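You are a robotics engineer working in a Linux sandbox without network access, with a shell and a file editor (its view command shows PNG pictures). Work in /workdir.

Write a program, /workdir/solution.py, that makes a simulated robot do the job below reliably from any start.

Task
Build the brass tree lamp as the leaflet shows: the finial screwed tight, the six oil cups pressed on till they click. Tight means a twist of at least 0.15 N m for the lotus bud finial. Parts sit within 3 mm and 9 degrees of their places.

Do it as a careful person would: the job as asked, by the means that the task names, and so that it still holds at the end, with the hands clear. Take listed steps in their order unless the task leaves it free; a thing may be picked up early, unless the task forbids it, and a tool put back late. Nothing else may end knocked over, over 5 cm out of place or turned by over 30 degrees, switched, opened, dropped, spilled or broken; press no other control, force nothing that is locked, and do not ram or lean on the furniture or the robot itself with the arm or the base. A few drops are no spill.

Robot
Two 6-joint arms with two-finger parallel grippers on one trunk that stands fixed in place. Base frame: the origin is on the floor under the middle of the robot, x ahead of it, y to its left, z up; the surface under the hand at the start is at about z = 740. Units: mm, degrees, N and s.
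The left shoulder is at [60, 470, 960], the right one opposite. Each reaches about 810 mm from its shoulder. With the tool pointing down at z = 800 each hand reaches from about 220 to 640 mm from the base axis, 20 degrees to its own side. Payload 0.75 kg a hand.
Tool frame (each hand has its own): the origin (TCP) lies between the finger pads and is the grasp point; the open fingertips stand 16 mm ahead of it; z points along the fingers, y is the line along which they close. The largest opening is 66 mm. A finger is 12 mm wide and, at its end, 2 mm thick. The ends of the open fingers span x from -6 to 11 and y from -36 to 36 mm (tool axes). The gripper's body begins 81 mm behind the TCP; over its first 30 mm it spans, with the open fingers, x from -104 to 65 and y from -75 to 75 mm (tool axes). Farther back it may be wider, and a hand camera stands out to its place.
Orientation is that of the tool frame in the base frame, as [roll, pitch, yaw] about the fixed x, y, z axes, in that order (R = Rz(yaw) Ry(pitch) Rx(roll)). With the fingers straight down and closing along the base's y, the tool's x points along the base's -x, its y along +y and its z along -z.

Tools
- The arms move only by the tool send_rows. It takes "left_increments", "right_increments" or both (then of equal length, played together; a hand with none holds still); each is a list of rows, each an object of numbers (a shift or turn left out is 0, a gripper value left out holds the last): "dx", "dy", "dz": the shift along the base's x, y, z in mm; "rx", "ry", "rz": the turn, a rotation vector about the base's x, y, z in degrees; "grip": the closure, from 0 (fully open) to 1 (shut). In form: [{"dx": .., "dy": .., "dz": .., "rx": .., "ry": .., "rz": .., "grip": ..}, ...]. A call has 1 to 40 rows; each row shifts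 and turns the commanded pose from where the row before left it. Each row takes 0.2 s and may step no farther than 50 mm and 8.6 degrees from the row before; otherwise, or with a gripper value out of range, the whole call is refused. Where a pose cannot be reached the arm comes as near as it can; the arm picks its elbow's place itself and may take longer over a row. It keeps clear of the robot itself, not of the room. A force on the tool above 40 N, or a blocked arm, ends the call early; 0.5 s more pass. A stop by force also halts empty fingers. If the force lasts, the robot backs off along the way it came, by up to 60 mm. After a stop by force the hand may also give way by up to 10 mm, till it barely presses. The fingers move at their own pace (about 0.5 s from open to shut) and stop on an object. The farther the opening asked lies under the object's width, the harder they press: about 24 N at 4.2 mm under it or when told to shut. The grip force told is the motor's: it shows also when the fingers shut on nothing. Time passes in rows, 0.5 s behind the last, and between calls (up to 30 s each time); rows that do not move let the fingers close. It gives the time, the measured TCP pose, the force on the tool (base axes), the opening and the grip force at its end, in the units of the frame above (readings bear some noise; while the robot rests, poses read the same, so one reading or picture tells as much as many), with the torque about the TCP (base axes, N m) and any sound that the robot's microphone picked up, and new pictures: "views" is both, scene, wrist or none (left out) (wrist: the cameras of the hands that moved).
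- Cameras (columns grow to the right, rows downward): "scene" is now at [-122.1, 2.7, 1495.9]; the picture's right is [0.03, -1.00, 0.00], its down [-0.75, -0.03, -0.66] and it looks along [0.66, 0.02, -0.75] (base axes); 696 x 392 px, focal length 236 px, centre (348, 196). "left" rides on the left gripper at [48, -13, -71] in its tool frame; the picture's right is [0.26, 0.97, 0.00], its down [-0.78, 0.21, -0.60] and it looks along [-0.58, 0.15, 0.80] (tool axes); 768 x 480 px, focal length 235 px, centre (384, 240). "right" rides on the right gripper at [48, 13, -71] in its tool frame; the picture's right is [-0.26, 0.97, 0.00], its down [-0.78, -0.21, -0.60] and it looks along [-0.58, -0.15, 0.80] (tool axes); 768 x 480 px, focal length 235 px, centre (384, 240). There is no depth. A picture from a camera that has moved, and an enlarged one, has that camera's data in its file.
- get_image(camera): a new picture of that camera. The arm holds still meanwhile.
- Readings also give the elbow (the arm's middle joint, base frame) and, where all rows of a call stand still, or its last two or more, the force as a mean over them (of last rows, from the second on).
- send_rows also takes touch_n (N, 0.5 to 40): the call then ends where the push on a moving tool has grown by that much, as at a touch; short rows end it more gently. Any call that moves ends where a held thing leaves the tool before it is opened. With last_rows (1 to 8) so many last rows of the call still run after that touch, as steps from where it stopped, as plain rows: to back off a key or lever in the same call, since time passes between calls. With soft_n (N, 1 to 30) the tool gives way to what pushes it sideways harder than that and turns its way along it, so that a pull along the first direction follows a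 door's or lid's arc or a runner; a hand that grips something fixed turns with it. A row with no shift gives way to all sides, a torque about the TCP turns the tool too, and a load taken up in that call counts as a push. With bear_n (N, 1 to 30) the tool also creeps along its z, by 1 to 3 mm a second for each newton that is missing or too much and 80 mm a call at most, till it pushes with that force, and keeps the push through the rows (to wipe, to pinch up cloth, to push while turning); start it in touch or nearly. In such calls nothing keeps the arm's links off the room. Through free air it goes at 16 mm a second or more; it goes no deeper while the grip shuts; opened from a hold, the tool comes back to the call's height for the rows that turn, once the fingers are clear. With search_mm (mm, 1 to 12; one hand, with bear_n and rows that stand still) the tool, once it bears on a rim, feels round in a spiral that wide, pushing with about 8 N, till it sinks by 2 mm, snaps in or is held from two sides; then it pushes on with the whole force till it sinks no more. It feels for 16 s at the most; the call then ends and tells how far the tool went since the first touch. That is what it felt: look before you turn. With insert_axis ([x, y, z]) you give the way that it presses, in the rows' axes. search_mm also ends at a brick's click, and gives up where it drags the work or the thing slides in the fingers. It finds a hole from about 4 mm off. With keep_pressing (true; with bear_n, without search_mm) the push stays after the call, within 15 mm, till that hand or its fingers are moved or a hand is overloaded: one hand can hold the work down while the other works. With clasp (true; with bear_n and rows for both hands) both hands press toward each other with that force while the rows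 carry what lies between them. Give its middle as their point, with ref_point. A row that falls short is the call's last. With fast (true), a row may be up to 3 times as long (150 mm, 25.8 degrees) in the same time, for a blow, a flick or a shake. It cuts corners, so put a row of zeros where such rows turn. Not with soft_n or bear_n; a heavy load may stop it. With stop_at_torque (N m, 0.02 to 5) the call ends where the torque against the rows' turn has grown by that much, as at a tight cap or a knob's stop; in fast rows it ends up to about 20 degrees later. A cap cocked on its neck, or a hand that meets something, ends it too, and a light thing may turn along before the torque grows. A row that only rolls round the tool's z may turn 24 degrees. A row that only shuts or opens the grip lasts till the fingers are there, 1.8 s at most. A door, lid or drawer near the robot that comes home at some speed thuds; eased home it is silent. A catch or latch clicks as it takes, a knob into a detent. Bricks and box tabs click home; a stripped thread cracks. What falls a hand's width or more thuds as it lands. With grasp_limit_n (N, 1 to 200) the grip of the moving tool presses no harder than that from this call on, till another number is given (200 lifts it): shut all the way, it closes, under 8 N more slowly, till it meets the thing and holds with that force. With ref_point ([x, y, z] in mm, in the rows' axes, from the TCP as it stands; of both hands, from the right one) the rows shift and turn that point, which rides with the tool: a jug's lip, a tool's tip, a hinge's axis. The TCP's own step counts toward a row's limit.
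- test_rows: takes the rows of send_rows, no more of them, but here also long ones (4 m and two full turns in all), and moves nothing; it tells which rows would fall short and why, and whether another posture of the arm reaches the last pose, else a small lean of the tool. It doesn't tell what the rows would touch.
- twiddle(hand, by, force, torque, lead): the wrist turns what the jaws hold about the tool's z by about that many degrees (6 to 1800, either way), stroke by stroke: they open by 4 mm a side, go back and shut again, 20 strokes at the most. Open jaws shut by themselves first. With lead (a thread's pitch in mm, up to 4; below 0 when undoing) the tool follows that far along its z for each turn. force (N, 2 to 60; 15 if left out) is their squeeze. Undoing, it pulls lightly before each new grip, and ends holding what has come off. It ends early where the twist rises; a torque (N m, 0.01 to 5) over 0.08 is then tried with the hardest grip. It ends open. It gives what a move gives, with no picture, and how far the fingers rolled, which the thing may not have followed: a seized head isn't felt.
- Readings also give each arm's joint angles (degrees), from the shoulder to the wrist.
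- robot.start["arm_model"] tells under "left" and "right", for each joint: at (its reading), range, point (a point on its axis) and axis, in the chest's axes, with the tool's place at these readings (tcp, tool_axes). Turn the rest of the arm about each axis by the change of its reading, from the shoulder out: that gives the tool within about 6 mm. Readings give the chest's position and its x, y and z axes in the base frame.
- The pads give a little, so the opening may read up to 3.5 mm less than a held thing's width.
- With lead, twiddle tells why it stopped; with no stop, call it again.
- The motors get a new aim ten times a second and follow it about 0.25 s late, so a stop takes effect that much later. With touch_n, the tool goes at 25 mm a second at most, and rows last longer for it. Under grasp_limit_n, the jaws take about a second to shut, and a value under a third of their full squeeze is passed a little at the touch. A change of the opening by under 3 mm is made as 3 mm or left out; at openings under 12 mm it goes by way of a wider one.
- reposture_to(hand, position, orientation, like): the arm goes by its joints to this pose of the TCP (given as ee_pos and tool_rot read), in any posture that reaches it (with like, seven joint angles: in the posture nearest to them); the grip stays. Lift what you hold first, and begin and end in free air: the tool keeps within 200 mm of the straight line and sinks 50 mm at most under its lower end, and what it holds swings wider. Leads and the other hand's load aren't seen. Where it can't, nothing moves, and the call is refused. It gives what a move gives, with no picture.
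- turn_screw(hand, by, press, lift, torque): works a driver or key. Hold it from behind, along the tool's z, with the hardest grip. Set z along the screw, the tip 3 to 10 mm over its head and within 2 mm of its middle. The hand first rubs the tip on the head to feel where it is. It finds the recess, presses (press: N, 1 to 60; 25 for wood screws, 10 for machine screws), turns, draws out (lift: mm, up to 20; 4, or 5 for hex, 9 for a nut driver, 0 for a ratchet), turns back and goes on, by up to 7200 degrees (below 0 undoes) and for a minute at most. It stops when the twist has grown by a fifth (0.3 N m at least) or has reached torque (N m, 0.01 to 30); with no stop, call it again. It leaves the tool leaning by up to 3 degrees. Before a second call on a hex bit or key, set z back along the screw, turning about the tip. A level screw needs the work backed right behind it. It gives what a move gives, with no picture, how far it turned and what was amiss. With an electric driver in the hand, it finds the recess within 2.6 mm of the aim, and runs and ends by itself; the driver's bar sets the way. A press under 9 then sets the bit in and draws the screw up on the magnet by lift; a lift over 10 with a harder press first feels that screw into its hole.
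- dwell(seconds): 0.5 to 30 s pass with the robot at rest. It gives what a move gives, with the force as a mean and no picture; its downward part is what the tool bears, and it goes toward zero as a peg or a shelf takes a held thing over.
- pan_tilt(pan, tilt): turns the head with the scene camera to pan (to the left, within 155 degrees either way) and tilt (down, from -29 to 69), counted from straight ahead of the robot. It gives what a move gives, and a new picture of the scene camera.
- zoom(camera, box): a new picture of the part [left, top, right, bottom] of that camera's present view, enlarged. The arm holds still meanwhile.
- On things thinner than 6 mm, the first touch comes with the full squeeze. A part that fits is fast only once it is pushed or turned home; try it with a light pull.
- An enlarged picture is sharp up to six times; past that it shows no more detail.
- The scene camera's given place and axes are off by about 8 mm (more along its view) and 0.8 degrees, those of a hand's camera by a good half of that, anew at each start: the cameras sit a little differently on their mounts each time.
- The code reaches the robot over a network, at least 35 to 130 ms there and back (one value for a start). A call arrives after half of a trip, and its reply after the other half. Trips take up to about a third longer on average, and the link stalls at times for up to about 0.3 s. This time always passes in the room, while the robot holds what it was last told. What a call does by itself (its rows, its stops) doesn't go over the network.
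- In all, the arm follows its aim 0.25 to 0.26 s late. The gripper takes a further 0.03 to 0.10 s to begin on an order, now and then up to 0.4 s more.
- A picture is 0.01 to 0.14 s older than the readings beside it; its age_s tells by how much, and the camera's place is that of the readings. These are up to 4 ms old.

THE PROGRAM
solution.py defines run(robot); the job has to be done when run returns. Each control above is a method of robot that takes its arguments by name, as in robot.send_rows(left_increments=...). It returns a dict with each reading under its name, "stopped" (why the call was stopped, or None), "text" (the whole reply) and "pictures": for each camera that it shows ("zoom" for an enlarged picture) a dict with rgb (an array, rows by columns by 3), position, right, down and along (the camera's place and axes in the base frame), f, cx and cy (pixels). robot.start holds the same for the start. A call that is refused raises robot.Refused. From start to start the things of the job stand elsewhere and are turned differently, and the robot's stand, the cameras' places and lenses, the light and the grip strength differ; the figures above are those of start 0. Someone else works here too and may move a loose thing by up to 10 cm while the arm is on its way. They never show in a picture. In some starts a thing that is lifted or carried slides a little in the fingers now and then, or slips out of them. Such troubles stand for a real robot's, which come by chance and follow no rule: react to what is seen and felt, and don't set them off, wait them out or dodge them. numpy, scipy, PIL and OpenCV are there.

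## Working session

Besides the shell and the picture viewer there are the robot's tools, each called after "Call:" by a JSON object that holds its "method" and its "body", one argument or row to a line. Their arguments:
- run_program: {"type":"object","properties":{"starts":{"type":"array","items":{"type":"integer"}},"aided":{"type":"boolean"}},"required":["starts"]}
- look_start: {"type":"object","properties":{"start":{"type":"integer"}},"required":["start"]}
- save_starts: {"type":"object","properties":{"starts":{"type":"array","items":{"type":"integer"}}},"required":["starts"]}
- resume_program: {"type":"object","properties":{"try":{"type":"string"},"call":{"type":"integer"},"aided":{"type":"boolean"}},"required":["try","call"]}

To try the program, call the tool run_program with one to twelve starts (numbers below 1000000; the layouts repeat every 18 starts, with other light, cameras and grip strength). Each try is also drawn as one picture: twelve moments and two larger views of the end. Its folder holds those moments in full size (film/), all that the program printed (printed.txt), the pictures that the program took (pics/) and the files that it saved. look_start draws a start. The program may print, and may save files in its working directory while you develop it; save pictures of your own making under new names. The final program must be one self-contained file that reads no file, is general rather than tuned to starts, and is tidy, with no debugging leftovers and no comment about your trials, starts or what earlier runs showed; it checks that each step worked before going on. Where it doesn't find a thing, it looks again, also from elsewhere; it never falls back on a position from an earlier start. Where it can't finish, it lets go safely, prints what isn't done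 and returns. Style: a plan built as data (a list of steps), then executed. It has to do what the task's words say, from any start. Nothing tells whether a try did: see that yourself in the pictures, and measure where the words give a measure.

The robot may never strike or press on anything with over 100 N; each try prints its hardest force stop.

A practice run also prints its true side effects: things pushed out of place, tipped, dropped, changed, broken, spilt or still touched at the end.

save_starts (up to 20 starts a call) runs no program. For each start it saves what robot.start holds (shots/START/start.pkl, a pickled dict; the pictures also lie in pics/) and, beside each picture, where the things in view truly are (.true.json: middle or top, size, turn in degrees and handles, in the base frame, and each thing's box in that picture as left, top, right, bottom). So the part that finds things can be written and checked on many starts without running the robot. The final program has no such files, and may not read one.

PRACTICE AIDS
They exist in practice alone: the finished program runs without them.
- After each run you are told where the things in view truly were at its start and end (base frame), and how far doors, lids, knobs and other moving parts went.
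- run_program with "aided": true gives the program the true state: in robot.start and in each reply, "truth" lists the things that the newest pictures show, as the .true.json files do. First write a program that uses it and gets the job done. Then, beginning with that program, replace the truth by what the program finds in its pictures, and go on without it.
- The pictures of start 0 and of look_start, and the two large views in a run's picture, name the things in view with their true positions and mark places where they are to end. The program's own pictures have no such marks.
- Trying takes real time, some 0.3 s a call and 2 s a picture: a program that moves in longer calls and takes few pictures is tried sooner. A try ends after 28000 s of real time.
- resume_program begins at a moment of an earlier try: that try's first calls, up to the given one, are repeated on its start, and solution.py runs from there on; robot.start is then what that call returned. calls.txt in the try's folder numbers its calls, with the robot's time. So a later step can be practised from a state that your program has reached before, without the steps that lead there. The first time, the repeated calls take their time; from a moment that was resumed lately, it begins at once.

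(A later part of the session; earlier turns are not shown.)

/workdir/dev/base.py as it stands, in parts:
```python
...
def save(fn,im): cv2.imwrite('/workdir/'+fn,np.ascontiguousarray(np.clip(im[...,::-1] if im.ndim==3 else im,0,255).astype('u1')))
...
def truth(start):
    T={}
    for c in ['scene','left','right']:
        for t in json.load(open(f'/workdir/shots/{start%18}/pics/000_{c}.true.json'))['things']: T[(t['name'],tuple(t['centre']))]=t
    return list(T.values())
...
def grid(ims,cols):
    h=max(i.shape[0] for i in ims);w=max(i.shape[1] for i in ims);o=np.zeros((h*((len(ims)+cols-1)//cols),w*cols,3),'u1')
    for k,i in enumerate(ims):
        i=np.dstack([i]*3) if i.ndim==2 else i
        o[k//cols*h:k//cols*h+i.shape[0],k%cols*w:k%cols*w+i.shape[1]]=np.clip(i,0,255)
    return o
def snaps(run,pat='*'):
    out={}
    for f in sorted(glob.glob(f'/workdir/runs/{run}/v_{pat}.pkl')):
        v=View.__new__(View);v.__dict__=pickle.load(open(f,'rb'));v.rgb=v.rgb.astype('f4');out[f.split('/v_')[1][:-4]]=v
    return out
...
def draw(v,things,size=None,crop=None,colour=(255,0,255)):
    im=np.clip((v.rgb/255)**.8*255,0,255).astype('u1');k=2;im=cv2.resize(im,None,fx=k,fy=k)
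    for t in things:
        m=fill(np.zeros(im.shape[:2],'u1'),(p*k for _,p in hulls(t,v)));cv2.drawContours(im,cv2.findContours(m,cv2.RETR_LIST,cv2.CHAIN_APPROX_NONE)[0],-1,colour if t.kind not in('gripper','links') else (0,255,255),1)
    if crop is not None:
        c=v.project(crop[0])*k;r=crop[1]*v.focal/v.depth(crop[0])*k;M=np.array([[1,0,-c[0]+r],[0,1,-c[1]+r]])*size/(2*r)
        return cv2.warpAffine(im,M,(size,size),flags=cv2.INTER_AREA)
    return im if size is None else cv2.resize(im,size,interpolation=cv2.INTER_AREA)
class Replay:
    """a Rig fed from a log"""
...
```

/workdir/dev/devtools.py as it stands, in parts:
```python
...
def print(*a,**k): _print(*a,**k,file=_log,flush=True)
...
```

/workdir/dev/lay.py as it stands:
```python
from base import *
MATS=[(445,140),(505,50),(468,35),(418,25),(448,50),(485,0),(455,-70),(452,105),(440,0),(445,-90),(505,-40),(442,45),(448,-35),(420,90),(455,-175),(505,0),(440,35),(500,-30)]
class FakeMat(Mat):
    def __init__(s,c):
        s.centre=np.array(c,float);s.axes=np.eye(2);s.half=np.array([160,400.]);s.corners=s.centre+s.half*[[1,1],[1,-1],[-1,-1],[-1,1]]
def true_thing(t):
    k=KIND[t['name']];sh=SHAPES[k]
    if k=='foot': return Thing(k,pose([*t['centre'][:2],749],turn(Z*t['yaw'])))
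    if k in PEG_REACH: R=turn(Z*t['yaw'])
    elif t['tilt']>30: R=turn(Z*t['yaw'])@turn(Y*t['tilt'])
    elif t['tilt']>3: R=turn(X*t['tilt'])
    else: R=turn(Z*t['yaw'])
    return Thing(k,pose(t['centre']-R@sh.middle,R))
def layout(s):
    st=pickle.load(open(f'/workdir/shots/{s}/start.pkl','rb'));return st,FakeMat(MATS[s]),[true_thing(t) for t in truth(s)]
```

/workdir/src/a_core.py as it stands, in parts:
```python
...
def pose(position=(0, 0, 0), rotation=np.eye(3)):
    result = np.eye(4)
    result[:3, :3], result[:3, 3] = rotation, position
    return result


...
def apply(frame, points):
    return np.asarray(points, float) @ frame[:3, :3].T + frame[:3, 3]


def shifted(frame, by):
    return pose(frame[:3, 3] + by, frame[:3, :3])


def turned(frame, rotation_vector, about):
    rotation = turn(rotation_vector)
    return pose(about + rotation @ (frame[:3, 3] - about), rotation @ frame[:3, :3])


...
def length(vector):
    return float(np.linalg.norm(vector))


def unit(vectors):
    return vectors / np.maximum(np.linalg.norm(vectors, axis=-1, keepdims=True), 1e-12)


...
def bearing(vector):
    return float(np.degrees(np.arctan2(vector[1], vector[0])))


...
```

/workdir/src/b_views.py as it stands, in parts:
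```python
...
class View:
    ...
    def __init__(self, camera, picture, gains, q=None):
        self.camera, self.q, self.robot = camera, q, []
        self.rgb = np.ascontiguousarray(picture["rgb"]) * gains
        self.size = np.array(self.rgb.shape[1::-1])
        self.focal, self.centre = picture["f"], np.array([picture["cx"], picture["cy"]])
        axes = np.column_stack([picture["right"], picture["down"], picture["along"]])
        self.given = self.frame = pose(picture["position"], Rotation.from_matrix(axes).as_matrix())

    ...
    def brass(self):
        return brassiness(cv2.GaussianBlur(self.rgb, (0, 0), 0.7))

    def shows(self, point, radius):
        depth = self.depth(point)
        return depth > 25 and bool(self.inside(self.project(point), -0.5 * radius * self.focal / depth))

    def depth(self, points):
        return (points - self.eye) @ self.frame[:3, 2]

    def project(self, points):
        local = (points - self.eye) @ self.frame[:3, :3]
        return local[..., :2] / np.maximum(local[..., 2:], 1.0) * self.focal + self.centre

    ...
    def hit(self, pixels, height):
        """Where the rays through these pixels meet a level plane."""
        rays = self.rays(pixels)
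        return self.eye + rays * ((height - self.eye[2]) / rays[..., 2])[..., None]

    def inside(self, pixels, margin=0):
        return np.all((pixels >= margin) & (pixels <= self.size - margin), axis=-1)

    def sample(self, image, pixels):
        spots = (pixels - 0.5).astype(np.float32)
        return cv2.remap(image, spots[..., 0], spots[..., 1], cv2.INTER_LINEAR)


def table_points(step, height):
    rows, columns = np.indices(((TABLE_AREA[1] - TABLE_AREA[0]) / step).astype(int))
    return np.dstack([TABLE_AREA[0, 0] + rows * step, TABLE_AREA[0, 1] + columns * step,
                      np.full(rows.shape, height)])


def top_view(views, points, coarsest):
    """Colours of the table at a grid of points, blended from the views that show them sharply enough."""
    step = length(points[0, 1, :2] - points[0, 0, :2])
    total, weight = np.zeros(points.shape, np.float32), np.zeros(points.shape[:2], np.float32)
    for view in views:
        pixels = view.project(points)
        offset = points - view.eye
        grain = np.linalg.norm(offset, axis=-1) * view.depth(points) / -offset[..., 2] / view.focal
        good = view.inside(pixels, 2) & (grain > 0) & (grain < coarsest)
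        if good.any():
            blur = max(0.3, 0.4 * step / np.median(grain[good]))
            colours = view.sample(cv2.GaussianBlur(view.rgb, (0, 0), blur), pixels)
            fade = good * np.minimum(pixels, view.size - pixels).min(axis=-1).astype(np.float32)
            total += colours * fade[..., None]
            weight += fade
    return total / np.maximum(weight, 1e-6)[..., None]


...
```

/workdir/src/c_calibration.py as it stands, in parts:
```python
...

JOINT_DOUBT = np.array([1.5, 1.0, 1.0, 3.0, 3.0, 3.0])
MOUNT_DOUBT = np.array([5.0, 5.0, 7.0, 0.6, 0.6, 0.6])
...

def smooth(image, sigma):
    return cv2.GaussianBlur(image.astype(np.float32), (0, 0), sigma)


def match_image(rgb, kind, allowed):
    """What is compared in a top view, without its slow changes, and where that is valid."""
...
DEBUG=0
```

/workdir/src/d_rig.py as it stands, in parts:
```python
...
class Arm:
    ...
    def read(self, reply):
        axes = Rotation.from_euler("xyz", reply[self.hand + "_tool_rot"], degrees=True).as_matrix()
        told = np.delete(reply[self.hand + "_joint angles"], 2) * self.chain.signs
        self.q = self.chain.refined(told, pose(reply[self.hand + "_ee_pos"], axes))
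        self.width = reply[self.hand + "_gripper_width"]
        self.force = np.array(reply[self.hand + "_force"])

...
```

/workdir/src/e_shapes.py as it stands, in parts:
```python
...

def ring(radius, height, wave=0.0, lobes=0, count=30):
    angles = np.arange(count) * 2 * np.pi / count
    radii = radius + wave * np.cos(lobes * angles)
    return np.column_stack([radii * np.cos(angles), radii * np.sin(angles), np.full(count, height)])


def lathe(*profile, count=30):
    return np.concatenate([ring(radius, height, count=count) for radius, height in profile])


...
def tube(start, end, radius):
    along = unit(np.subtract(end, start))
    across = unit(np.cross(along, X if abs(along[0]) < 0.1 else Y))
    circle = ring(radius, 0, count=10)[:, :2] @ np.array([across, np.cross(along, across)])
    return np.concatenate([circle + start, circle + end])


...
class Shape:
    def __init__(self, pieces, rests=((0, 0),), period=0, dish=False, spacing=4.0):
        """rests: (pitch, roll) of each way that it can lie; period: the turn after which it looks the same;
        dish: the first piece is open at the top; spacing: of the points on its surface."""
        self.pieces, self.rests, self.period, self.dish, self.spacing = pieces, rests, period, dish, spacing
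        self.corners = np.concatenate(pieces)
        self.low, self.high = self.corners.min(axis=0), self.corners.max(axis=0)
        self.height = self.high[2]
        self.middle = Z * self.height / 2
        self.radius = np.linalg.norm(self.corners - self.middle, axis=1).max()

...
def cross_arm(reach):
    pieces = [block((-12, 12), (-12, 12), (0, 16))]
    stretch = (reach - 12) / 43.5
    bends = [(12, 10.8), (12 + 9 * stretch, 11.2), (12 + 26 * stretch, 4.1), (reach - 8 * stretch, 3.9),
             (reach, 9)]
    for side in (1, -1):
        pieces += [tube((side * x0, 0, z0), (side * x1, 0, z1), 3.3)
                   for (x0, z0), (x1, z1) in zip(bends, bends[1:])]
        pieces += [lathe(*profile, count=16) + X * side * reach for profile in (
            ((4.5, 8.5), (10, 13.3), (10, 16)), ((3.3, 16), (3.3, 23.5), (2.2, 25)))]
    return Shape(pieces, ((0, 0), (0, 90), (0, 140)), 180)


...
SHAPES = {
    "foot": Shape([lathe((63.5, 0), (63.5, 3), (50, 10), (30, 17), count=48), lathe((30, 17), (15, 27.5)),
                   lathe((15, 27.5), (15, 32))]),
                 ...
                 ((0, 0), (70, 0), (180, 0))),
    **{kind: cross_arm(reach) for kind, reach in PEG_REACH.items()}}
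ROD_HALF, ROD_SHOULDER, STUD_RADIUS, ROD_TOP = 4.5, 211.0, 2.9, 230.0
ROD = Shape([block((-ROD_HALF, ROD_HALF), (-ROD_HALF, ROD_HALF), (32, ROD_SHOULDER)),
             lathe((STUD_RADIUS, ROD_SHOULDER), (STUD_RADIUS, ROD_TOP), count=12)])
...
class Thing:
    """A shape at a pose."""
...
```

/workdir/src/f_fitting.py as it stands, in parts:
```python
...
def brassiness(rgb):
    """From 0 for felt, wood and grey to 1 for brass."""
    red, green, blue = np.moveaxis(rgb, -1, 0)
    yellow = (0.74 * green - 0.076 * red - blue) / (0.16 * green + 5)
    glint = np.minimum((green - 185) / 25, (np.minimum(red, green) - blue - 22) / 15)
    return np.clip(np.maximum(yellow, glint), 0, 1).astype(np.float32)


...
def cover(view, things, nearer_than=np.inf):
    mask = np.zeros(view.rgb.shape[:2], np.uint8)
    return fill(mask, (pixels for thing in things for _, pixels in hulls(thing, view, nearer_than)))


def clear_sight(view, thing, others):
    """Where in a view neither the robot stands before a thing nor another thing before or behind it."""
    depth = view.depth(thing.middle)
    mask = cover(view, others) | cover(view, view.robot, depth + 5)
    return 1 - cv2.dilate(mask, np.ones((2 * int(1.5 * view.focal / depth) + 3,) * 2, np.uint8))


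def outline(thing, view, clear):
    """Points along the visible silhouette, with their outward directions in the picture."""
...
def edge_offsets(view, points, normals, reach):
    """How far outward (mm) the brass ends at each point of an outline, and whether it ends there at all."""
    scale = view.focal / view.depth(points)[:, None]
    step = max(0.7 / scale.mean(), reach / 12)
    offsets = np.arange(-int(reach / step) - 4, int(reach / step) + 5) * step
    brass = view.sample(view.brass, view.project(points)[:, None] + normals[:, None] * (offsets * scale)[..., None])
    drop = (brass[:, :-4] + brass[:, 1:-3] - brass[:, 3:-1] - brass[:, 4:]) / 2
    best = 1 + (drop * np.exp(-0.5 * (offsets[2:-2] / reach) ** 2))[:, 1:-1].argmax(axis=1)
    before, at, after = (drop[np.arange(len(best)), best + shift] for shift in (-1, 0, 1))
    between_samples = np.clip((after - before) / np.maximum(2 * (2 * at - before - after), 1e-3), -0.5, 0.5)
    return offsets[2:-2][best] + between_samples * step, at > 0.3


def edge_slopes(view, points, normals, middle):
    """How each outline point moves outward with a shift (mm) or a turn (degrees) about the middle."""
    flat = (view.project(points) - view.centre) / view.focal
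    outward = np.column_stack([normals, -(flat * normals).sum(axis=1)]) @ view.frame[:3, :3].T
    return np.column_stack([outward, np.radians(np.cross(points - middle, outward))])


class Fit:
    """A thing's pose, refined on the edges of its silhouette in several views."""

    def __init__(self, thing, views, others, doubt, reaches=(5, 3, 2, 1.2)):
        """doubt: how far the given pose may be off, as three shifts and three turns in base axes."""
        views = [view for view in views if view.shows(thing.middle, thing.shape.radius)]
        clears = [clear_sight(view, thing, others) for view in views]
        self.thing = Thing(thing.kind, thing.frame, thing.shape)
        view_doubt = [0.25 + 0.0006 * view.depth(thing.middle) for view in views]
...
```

View /workdir/m.png

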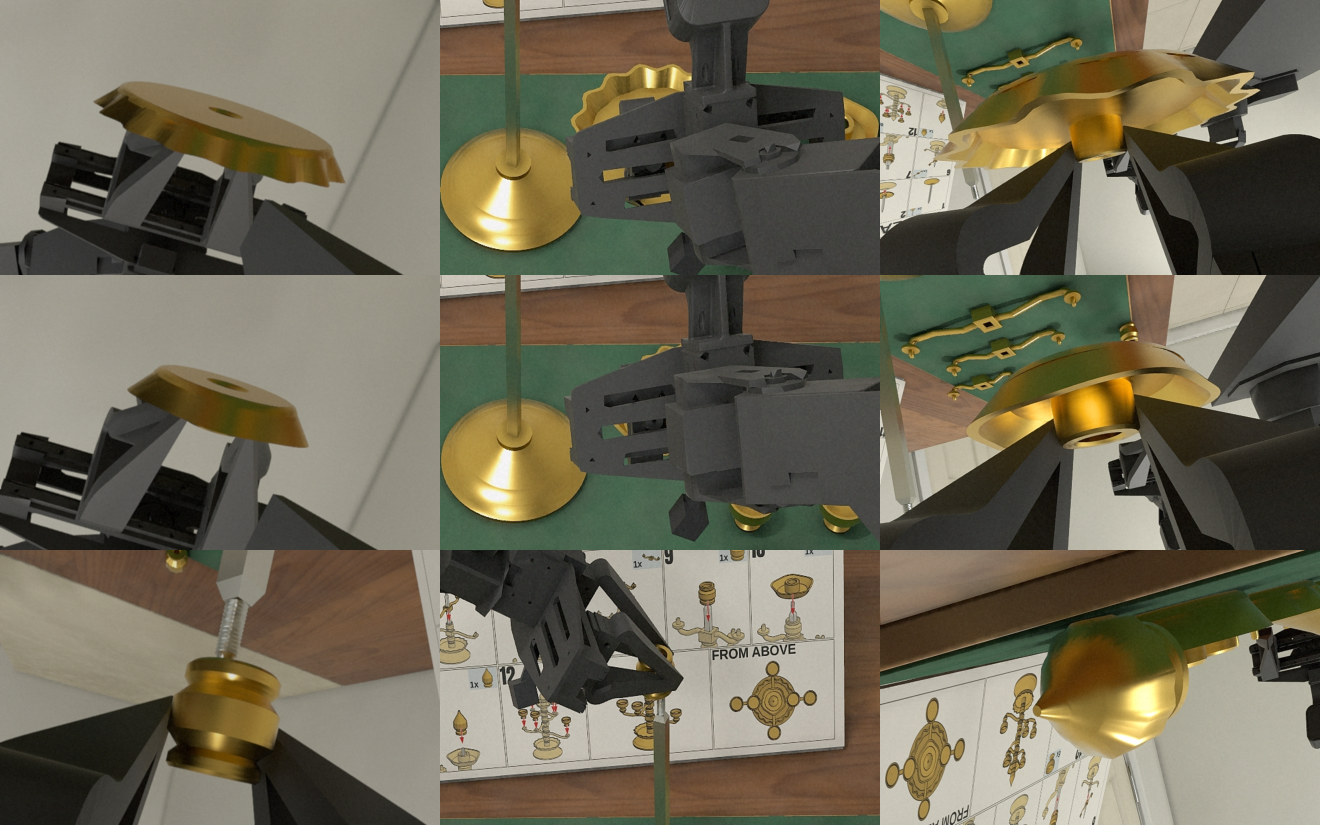

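```bash
cd /workdir/dev; cat t3.py; cat > t11.py <<'E'
from base import *
V=snaps('013_start5');U=snaps('011_start5')
foot=Thing('foot',pose([529.5,2,749]))
ims=[draw(v,t,(560,350)) for v,t in ((U['finial_t'],[]),(V['finial1_left'],[]),(U['foot_s'],[foot]),(V['plate1_scene'],[Thing('foot',pose([530.5,2,749]))]))]
save('m.png',grid(ims,2))
E
python3 t11.py
```

```text
from base import *
S=snaps('011_start5')
def rect(v,o,ex,ey,xr,yr,s,g=5):
    a,b=np.meshgrid(np.arange(*xr,s),np.arange(yr[1],yr[0],-s));pts=np.array(o)+a[...,None]*ex+b[...,None]*ey
    im=np.clip((v.sample(v.rgb,v.project(pts))/255)**.75*255,0,255).astype('u1').copy();ov=im.copy()
    for k in range(int(np.ceil(xr[0]/g))*g,xr[1],g): x=int((k-xr[0])/s);cv2.line(ov,(x,0),(x,999),(255,0,0) if k else (0,255,255));cv2.putText(im,str(k),(x+1,10),0,.33,(255,255,255))
    for k in range(int(np.ceil(yr[0]/g))*g,yr[1],g): y=int((yr[1]-k)/s);cv2.line(ov,(0,y),(1999,y),(255,0,0) if k else (0,255,255));cv2.putText(im,str(k),(1,y-1),0,.33,(255,255,255))
    return cv2.addWeighted(im,.6,ov,.4,0)
def side(k,o,xr,yr,s,ex=None,g=5):
    v=S[k];d=np.array(o)-v.eye;print(k,np.degrees(np.arctan2(-d[2]-13,np.hypot(*d[:2]))).round(1),round(length(d)))
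    return rect(v,o,heading(bearing(d)-90) if ex is None else ex,Z,xr,yr,s,g)
if __name__=='__main__':
  save('m.png',grid([side('bead2_s',[497,360,749],(-20,20),(-5,35),.08),side('cup_s',[473,-402,740],(-20,20),(-5,35),.08),side('tip_s',[529,3,979],(-20,20),(-35,5),.08),
   side('shortend_s',[605,294,749],(5,70),(-10,55),.13,heading(-1)),side('foot_s',[529,3,749],(-70,70),(-30,110),.28,g=10),rect(S['finial_t'],[584,-368,762.5],heading(-90),heading(0),(-30,30),(-30,30),.12)],3))
```

View /workdir/m.png

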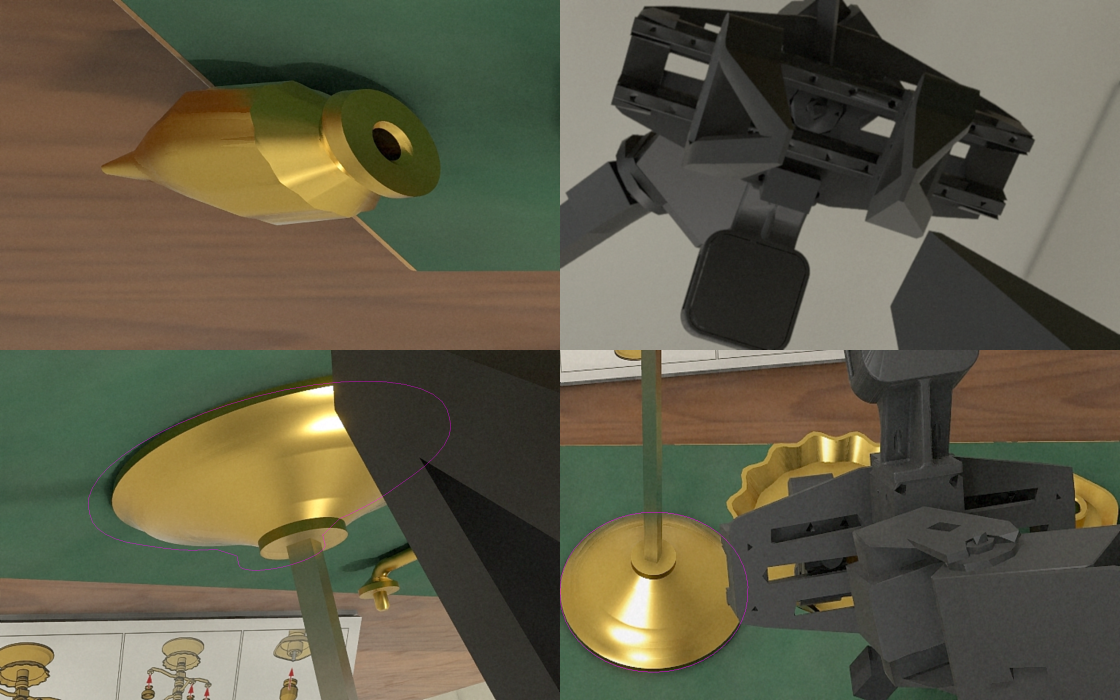

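```bash
cd /workdir/dev; cat > t12.py <<'E'
from base import *
V=snaps('013_start5');U=snaps('011_start5');v=U['finial_t'];k=768/560
tip,base_=v.hit(np.array([[103,170],[387,143.]])*k,762.3);print(tip,base_,length(tip-base_))
ax=unit(tip-base_);R=np.column_stack([np.cross(np.cross(ax,Z),ax),np.cross(ax,Z),ax]);R[:,0]=np.cross(R[:,1],R[:,2])
sh=Shape([lathe((11.5,0),(11.5,3),(7.5,5.5)),lathe((7.5,5.5),(8,6.5),(13.2,14),(13.2,27),(9.5,33),(2.6,40)),lathe((2.6,40),(.7,46))])
fin=Thing('finial',pose(base_,R),sh)
fs=Shape([lathe((60,0),(60,3),(56,6),(42,12),count=48),lathe((42,12),(20,19.5)),lathe((20,19.5),(13,27)),lathe((14.5,27),(14.5,32))])
foot=Thing('foot',pose([529.5,2,749]),fs)
from t3 import rect
u=U['foot_s'];d=foot.frame[:3,3]-u.eye;print(d)
ims=[draw(v,[fin],(640,400)),draw(u,[foot],(640,400))]
R5=Replay('007_start5');vs=[w for w in R5.V if w.camera!='scene' and w.shows(foot.middle,10) and w.depth(foot.middle)>0.6*length(foot.middle-w.eye)];vs.sort(key=lambda w:length(w.eye-foot.middle))
ims+=[np.hstack([draw(w,[foot],320,(foot.middle,75)) for w in vs[i:i+2]]) for i in(0,2)]
save('m.png',grid(ims,2))
E
python3 t12.py
```

```text
[ 582.78 -390.88  762.3 ] [ 568.87 -347.59  762.3 ] 45.4788820849635
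[ 241.62  272.38 -140.62]
```

View /workdir/m.png

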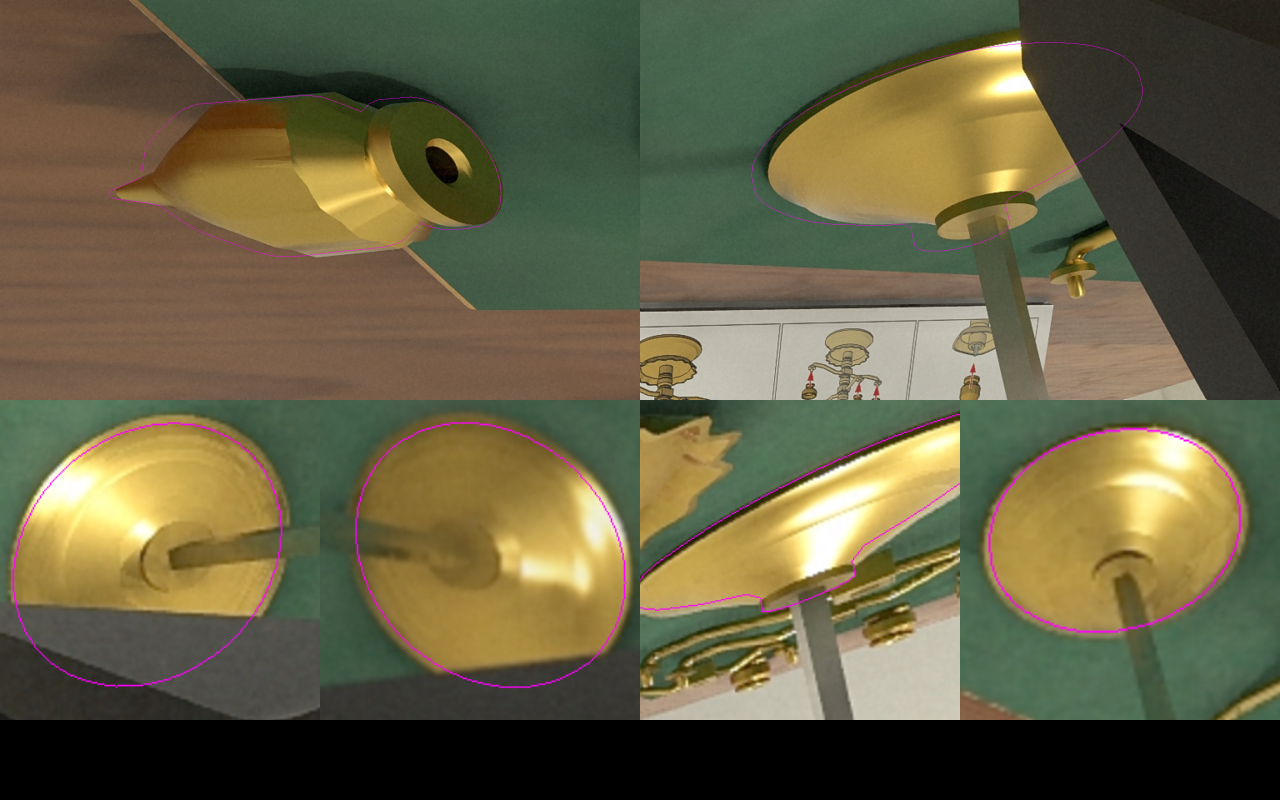

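```bash
cd /workdir; python3 - <<'E'
p='src/e_shapes.py';s=open(p).read()
s=s.replace('''def ring(radius, height, wave=0.0, lobes=0, count=30):
    angles = np.arange(count) * 2 * np.pi / count
    radii = radius + wave * np.cos(lobes * angles)
    return np.column_stack([radii * np.cos(angles), radii * np.sin(angles), np.full(count, height)])
''','''def ring(radius, height, count):
    angles = np.arange(count) * 2 * np.pi / count
    return np.column_stack([radius * np.cos(angles), radius * np.sin(angles), np.full(count, height)])
''').replace("ring(radius, height, count=count)","ring(radius, height, count)").replace("ring(radius, 0, count=10)","ring(radius, 0, 10)").replace("def lathe(*profile, count=30)","def lathe(*profile, count=24)")
s=s.replace('''rests=((0, 0),), period=0, dish=False, spacing=4.0):
        """rests: (pitch, roll) of each way that it can lie; period: the turn after which it looks the same;
        dish: the first piece is open at the top; spacing: of the points on its surface."""
        self.pieces, self.rests, self.period, self.dish, self.spacing = pieces, rests, period, dish, spacing
''','''rests=((0, 0),), rough=0.0, dish=False, spacing=4.0):
        """rests: (pitch, roll) of each way that it can lie; rough: how far lobes and facets stray from it;
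        dish: the first piece is open at the top; spacing: of the points on its surface."""
        self.pieces, self.rests, self.rough, self.dish, self.spacing = pieces, rests, rough, dish, spacing
''').replace("(0, 140)), 180)","(0, 140)))")
i=s.index('    "foot": Shape(');j=s.index('    **{kind: cross_arm')
s=s[:i]+'''    "foot": Shape([lathe((63, 0), (63, 3), (57, 7.5), (42, 13), count=48), lathe((42, 13), (20, 21)),
                   lathe((20, 21), (13, 28)), lathe((14.5, 28), (14.5, 32))], rough=0.3, spacing=6.0),
    "drip plate": Shape([lathe((47.5, 0), (56.3, 12.5), count=40), lathe((11.7, 2), (11.7, 18))],
                        ((0, 0), (175, 0)), rough=1.2, dish=True),
    "bead": Shape([lathe((10.8, 0), (11.8, 0.8), (11.8, 3), (10.2, 5)),
                   lathe((10.2, 5), (13.4, 8.8), (13.4, 17.2), (10.2, 21)),
                   lathe((10.2, 21), (11.8, 23), (11.8, 25.2), (10.8, 26))], ((0, 0), (90, 0))),
    "top bowl": Shape([lathe((25.5, 0), (33.8, 12), count=32), lathe((11.2, 2), (11.2, 16))],
                      ((0, 0), (173, 0)), rough=1.0, dish=True),
    "finial": Shape([lathe((11.2, 0), (11.2, 3), (8, 5.3)),
                     lathe((8, 5.3), (13.2, 13), (13.2, 25), (2.8, 39)),
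                     lathe((2.8, 39), (0.8, 46))], ((90, 0), (120, 0), (0, 0)), rough=0.2),
    "cup": Shape([lathe((11, 0), (11, 1.7), (7.5, 5)), lathe((7.5, 5), (7.5, 9)),
                  lathe((7.5, 9), (15.8, 14.3), (17.8, 17.5), (18.7, 21.5), (18.7, 27.2))],
                 ((0, 0), (70, 0), (180, 0)), rough=0.2),
'''+s[j:]
open(p,'w').write(s)

p='src/b_views.py';s=open(p).read()
s=s.replace('''        self.rgb = np.ascontiguousarray(picture["rgb"]) * gains
''','''        self.rgb = cv2.transform(np.ascontiguousarray(picture["rgb"], np.uint8), np.diag(gains))
''').replace("return brassiness(cv2.GaussianBlur(self.rgb, (0, 0), 0.7))","return np.uint8(255 * brassiness(smooth(self.rgb, 0.7)))")
s=s.replace("colours = view.sample(cv2.GaussianBlur(view.rgb, (0, 0), blur), pixels)","colours = view.sample(smooth(view.rgb, blur), pixels)")
s=s.replace('''def table_points(''','''def smooth(image, sigma):
    return cv2.GaussianBlur(image.astype(np.float32), (0, 0), sigma)


def table_points(''')
open(p,'w').write(s)
p='src/c_calibration.py';s=open(p).read()
s=s.replace('''def smooth(image, sigma):
    return cv2.GaussianBlur(image.astype(np.float32), (0, 0), sigma)


''','').replace("[1.5, 1.0, 1.0, 3.0, 3.0, 3.0]","[1.0, 0.5, 0.5, 3.0, 3.0, 3.0]")
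open(p,'w').write(s)

p='src/f_fitting.py';s=open(p).read()
s=s.replace('''    brass = view.sample(view.brass, view.project(points)[:, None] + normals[:, None] * (offsets * scale)[..., None])
''','''    pixels = view.project(points)[:, None] + normals[:, None] * (offsets * scale)[..., None]
    brass = view.sample(view.brass, pixels) / 255
''')
s=s[:s.index('class Fit:')]+'''def view_doubt(view, point):
    """How far (mm) a calibrated view may show a point off its place."""
    return 0.2 + 0.002 * length(point - view.eye)


class Fit:
    """The poses of things, refined together on the edges of their silhouettes in several views.

    Each view may shift as a whole, so how the things stand to each other comes out best."""

    def __init__(self, guesses, views, others, reaches=(5, 3, 2, 1.2), marks=None):
        """guesses: (thing, doubt), where doubt is how far its pose may be off, in shifts and turns about the
        base axes; marks: for some views, a point on the first thing's axis and where it is seen."""
        starts, self.views = [thing for thing, _ in guesses], views
        self.things = [Thing(thing.kind, thing.frame, thing.shape) for thing in starts]
        self.clear = {(part, index): clear_sight(view, thing, others + starts[:part] + starts[part + 1:])
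                      for part, thing in enumerate(starts) for index, view in enumerate(views)
                      if view.shows(thing.middle, thing.shape.radius)}
        self.posed = 6 * len(starts)
        prior = np.concatenate([doubt for _, doubt in guesses]
                               + [[view_doubt(view, starts[-1].middle)] * 2 for view in views]) ** -2.0
        self.values, self.covariance = np.zeros(len(prior)), np.diag(1 / prior)
        self.found, self.sought = np.zeros((2, len(starts)))
        marked = [self.marked(index, *marks[view]) for index, view in enumerate(views) if view in (marks or {})]
        for reach in reaches:
            self.sought[:] = 0
            blocks = marked + [block for key in self.clear for block in self.edges(*key, reach)]
            if not blocks:
                return
            slope, offset, grain, owner = map(np.concatenate, zip(*blocks))
            for tolerance in (reach, reach / 2, reach / 3, reach / 3):
                miss = (offset - slope @ self.values) / np.maximum(tolerance, grain)
                trust = 0.3 / grain ** 2 / (1 + miss ** 2 * (owner >= 0)) ** 2
                self.covariance = np.linalg.inv((slope.T * trust) @ slope + np.diag(prior))
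                self.values = self.covariance @ (slope.T * trust) @ offset
            for thing, start, six in zip(self.things, starts, self.values[:self.posed].reshape(-1, 6)):
                thing.frame = shifted(turned(start.frame, six[3:], start.middle), six[:3])
            agreement = np.exp(-0.5 * ((offset - slope @ self.values) / (1.3 * grain)) ** 2)
            self.found = np.array([agreement[owner == part].sum() for part in range(len(starts))])

    def slopes(self, part, index, points, normals):
        slope = np.zeros((len(points), len(self.values)))
        slope[:, 6 * part:6 * part + 6] = edge_slopes(self.views[index], points, normals, self.things[part].middle)
        slope[:, self.posed + 2 * index:self.posed + 2 * index + 2] = normals
        return slope

    def marked(self, index, point, seen):
        view = self.views[index]
        along = unit(view.project(point + Z) - view.project(point))
        normal = np.array([along[1], -along[0]])
        offset = (view.project(seen) - view.project(point)) @ normal * view.depth(point) / view.focal
        return self.slopes(0, index, point[None], normal[None]), [offset], [0.06], [-1]

    def edges(self, part, index, reach):
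        thing, view = self.things[part], self.views[index]
        shift = self.values[self.posed + 2 * index:self.posed + 2 * index + 2]
        points, normals = outline(thing, view, self.clear[part, index])
        if len(points) >= 5:
            self.sought[part] += len(points)
            offset, seen = edge_offsets(view, points + view.frame[:3, :2] @ shift, normals, reach)
            slope = self.slopes(part, index, points[seen], normals[seen])
            grain = 0.3 + thing.shape.rough + 0.4 * view.depth(thing.middle) / view.focal
            yield slope, offset[seen] + slope @ self.values, np.full(len(slope), grain), np.full(len(slope), part)

    @property
    def thing(self):
        return self.things[-1]

    @property
    def support(self):
        """The share of the last thing's outline that the pictures bear out."""
        return self.found[-1] / (self.sought[-1] + 15)


def brass_areas(thing, view, clear):
    """Areas (square mm) in a view: of a thing's visible silhouette, of brass in it, of brass just round it."""
    scale = view.focal / view.depth(thing.middle)
    pixels = view.project(thing.corners())
    low = np.clip(pixels.min(axis=0) - 6 * scale, 0, view.size - 1).astype(int)
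    high = np.clip(pixels.max(axis=0) + 6 * scale, low + 1, view.size).astype(int)
    window = np.s_[low[1]:high[1], low[0]:high[0]]
    body, brass, clear = cover(view, [thing])[window], view.brass[window] / 255, clear[window]
    away = cv2.distanceTransform(1 - body, cv2.DIST_L2, 3) / scale
    return np.array([(body * clear).sum(), (body * clear * brass).sum(),
                     (((away > 1) & (away < 5)) * clear * brass).sum()]) / scale ** 2


# ---------------------------------------------------------------- the steel rod

ACROSS_STEP = 0.1
ACROSS = np.arange(-160, 161) * ACROSS_STEP


def rod_edges(view, axis, others):
    """How strong the edges that run along the rod are, at each distance across it; None where it is hidden."""
    across = unit(np.cross(Z, axis[0] - view.eye))
    pixels = view.project(axis[:, None] + across * ACROSS[:, None])
    hidden = cover(view, others + view.robot, view.depth(axis).max())
    middle = pixels[:, 80:-80]
    good = view.inside(middle, 2).all(axis=1) & ~view.sample(hidden, middle).any(axis=1) & (view.depth(axis) > 30)
    if good.sum() < 16:
        return None
    colours = np.log(view.sample(view.rgb, pixels[good]).astype(np.float32) + 20)
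    blur = max(0.12, 0.5 * view.depth(axis[good]).mean() / view.focal) / ACROSS_STEP
    steps = np.gradient(cv2.GaussianBlur(colours, (0, 0), blur, sigmaY=4), axis=1)
    strength = np.sqrt(np.abs(steps).sum(axis=-1)).mean(axis=0)
    return strength / np.median(strength) - 1, across, axis[good].mean(axis=0)


def sight_rod(frame, bare_from, views, others, yaws):
    """The square rod's yaw, and for each view that shows it a point of its axis and where that is seen."""
    axis = apply(frame, Z * np.arange(bare_from + 3, ROD_SHOULDER - 3, 0.8)[:, None])
    shifts, scores = ACROSS[80:-80], {}
    for view in views if len(axis) else []:
        edges = rod_edges(view, axis, others)
        if edges:
            strength, across, point = edges
            away = length((point - view.eye)[:2])
            angles = np.radians((yaws - bearing(across) + 45) % 90 + np.array([[0], [90], [180]]))
            sideways, nearer = 2 ** 0.5 * ROD_HALF * np.cos(angles), 2 ** 0.5 * ROD_HALF * np.sin(angles)
            nearer *= np.sign(np.cross(across, Z) @ (point - view.eye)) * -1
            corners = np.sort(sideways * away / (away - nearer * -1), axis=0) if False else None
            scores[view] = None
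    return scores
'''
open(p,'w').write(s)
E
python3 - <<'E'
p='/workdir/src/f_fitting.py';s=open(p).read()
s=s[:s.index('def sight_rod(')]+'''def rod_score(strength, eye, across, point, yaws):
    """How well edges fit the square rod's corners, for each yaw and each shift across."""
    angles = np.radians(yaws[:, None] + [45, 135, 225, 315])
    corners = 2 ** 0.5 * ROD_HALF * np.dstack([np.cos(angles), np.sin(angles)])
    sight = (point - eye)[:2]
    depths = 1 + corners @ sight / (sight @ sight)
    places = corners @ across[:2] / depths
    left, right = places.min(axis=1), places.max(axis=1)
    front = places[np.arange(len(yaws)), depths.argmin(axis=1)]
    first, last, middle = (np.interp(place[:, None] + ACROSS[80:-80], ACROSS, strength)
                           for place in (left, right, front))
    apart = np.clip(np.minimum(front - left, right - front), 0, 1)[:, None]
    return 2 * np.sqrt(np.maximum(first, 0) * np.maximum(last, 0)) + 0.4 * apart * middle


def sight_rod(frame, bare_from, views, others, yaws):
    """The rod's yaw, and for each view that shows it a point of its axis and where that is seen."""
    axis = apply(frame, Z * np.arange(bare_from + 3, ROD_SHOULDER - 3, 0.8)[:, None])
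    edges = {view: rod_edges(view, axis, others) for view in views if len(axis)}
    edges = {view: found for view, found in edges.items() if found}
    scores = {view: rod_score(strength, view.eye, across, point, yaws)
              for view, (strength, across, point) in edges.items()}
    if not scores:
        return None, {}
    best = sum(score.max(axis=1) for score in scores.values()).argmax()
    if DEBUG: print('rod',[(v.camera,yaws[s.max(1).argmax()].round(1),s[best].max().round(1),ACROSS[80+s[best].argmax()].round(1)) for v,s in scores.items()])
    return yaws[best], {view: (point, point + across * ACROSS[80 + scores[view][best].argmax()])
                        for view, (_, across, point) in edges.items() if scores[view][best].max() > 1.0}
'''
open(p,'w').write(s)
E
cd dev; cat > t13.py <<'E'
from lay import *
import base;base.DEBUG=1
for run in sys.argv[1:]:
    R=Replay(run);st=int(run.split('start')[1]);T=[true_thing(t) for t in truth(st)];foot=[t for t in T if t.kind=='foot'][0];O=[t for t in T if t is not foot]
    V=[v for v in R.V if (v.zoom or v.camera!='scene')]
    f=Fit([(foot,[8,8,1,.1,.1,.1])],V,O+[Thing('rod',foot.frame,ROD)],(8,5,3,2,1.2));print(run,f.thing.frame[:3,3]-foot.frame[:3,3],f.support,bearing(foot.frame[:3,0])%90)
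    print(sight_rod(f.thing.frame,32,V,[],np.arange(0,90,.5))[0])
V=snaps('012_start5')
for k in('plate','bead'):
    print(sight_rod(pose([529.5,2,749]),50,[V[k+'_own'],V[k+'_own_z'],V[k+'_scene']],[],np.arange(0,90,.5))[0])
E
python3 t13.py 007_start3 007_start5 007_start10 007_start16 | sed 's/np.float64//g'
```

```text
007_start3 [-2.34 -2.54  0.6 ] 0.6381566576973884 89.0
rod [('scene', (88.0), (12.9), (0.5)), ('scene', (7.0), (9.4), (0.4)), ('right', (88.0), (6.1), (-0.5)), ('left', (86.5), (2.3), (0.3)), ('right', (88.5), (2.1), (0.3)), ('left', (4.0), (1.2), (0.5)), ('right', (68.0), (1.3), (-8.0)), ('right', (5.0), (6.7), (0.2)), ('left', (84.0), (2.3), (0.0)), ('right', (88.5), (2.3), (0.0)), ('right', (84.0), (0.7), (8.0)), ('right', (78.0), (3.9), (-0.3)), ('left', (16.5), (1.2), (0.3))]
88.0
007_start5 [ 0.18 -0.68  0.08] 0.7289803390229634 69.0
rod [('scene', (70.0), (7.4), (-0.1)), ('scene', (69.5), (6.4), (-0.1)), ('right', (68.0), (4.6), (0.1)), ('left', (71.0), (3.0), (-1.2)), ('right', (66.0), (4.2), (-0.1)), ('left', (77.0), (2.3), (-0.4)), ('right', (60.0), (2.4), (-0.3)), ('right', (12.0), (2.6), (-0.1)), ('left', (61.5), (1.6), (1.2)), ('right', (67.0), (5.8), (-0.6)), ('left', (70.5), (4.6), (1.0)), ('right', (55.5), (5.0), (-0.1)), ('left', (35.5), (1.2), (1.0))]
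69.0
007_start10 [ 2.8  -0.15  0.22] 0.768117740984606 59.0
rod [('scene', (59.0), (9.7), (-0.5)), ('scene', (58.5), (8.4), (-0.4)), ('right', (67.5), (4.9), (0.1)), ('left', (59.5), (2.6), (0.3)), ('right', (48.5), (3.3), (-0.1)), ('left', (61.5), (4.0), (0.7)), ('right', (78.0), (2.9), (-0.3)), ('right', (47.5), (2.4), (-0.4)), ('left', (58.0), (4.7), (0.9)), ('right', (48.5), (7.4), (-0.6)), ('right', (71.5), (3.4), (-1.0)), ('left', (65.5), (2.6), (0.4))]
58.0
007_start16 [-6.43  0.52 -0.41] 0.7938253830320516 80.0
rod [('scene', (80.0), (15.4), (0.5)), ('scene', (80.5), (12.6), (0.5)), ('right', (10.5), (3.8), (0.4)), ('left', (88.0), (4.8), (-0.1)), ('left', (9.5), (1.8), (-8.0)), ('right', (25.5), (1.8), (-0.2)), ('left', (77.5), (4.7), (-0.2)), ('right', (81.0), (2.8), (0.4)), ('left', (82.5), (2.9), (-0.1))]
80.5Traceback (most recent call last):
  File "/workdir/dev/t13.py", line 10, in <module>
    print(sight_rod(pose([529.5,2,749]),50,[V[k+'_own'],V[k+'_own_z'],V[k+'_scene']],[],np.arange(0,90,.5))[0])
          ~~~~~~~~~^^^^^^^^^^^^^^^^^^^^^^^^^^^^^^^^^^^^^^^^^^^^^^^^^^^^^^^^^^^^^^^^^^^^^^^^^^^^^^^^^^^^^^^^
  File "/workdir/src/f_fitting.py", line 212, in sight_rod
    edges = {view: rod_edges(view, axis, others) for view in views if len(axis)}
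                   ~~~~~~~~~^^^^^^^^^^^^^^^^^^^^
  File "/workdir/src/f_fitting.py", line 182, in rod_edges
    hidden = cover(view, others + view.robot, view.depth(axis).max())
                                  ^^^^^^^^^^
AttributeError: 'View' object has no attribute 'robot'
```

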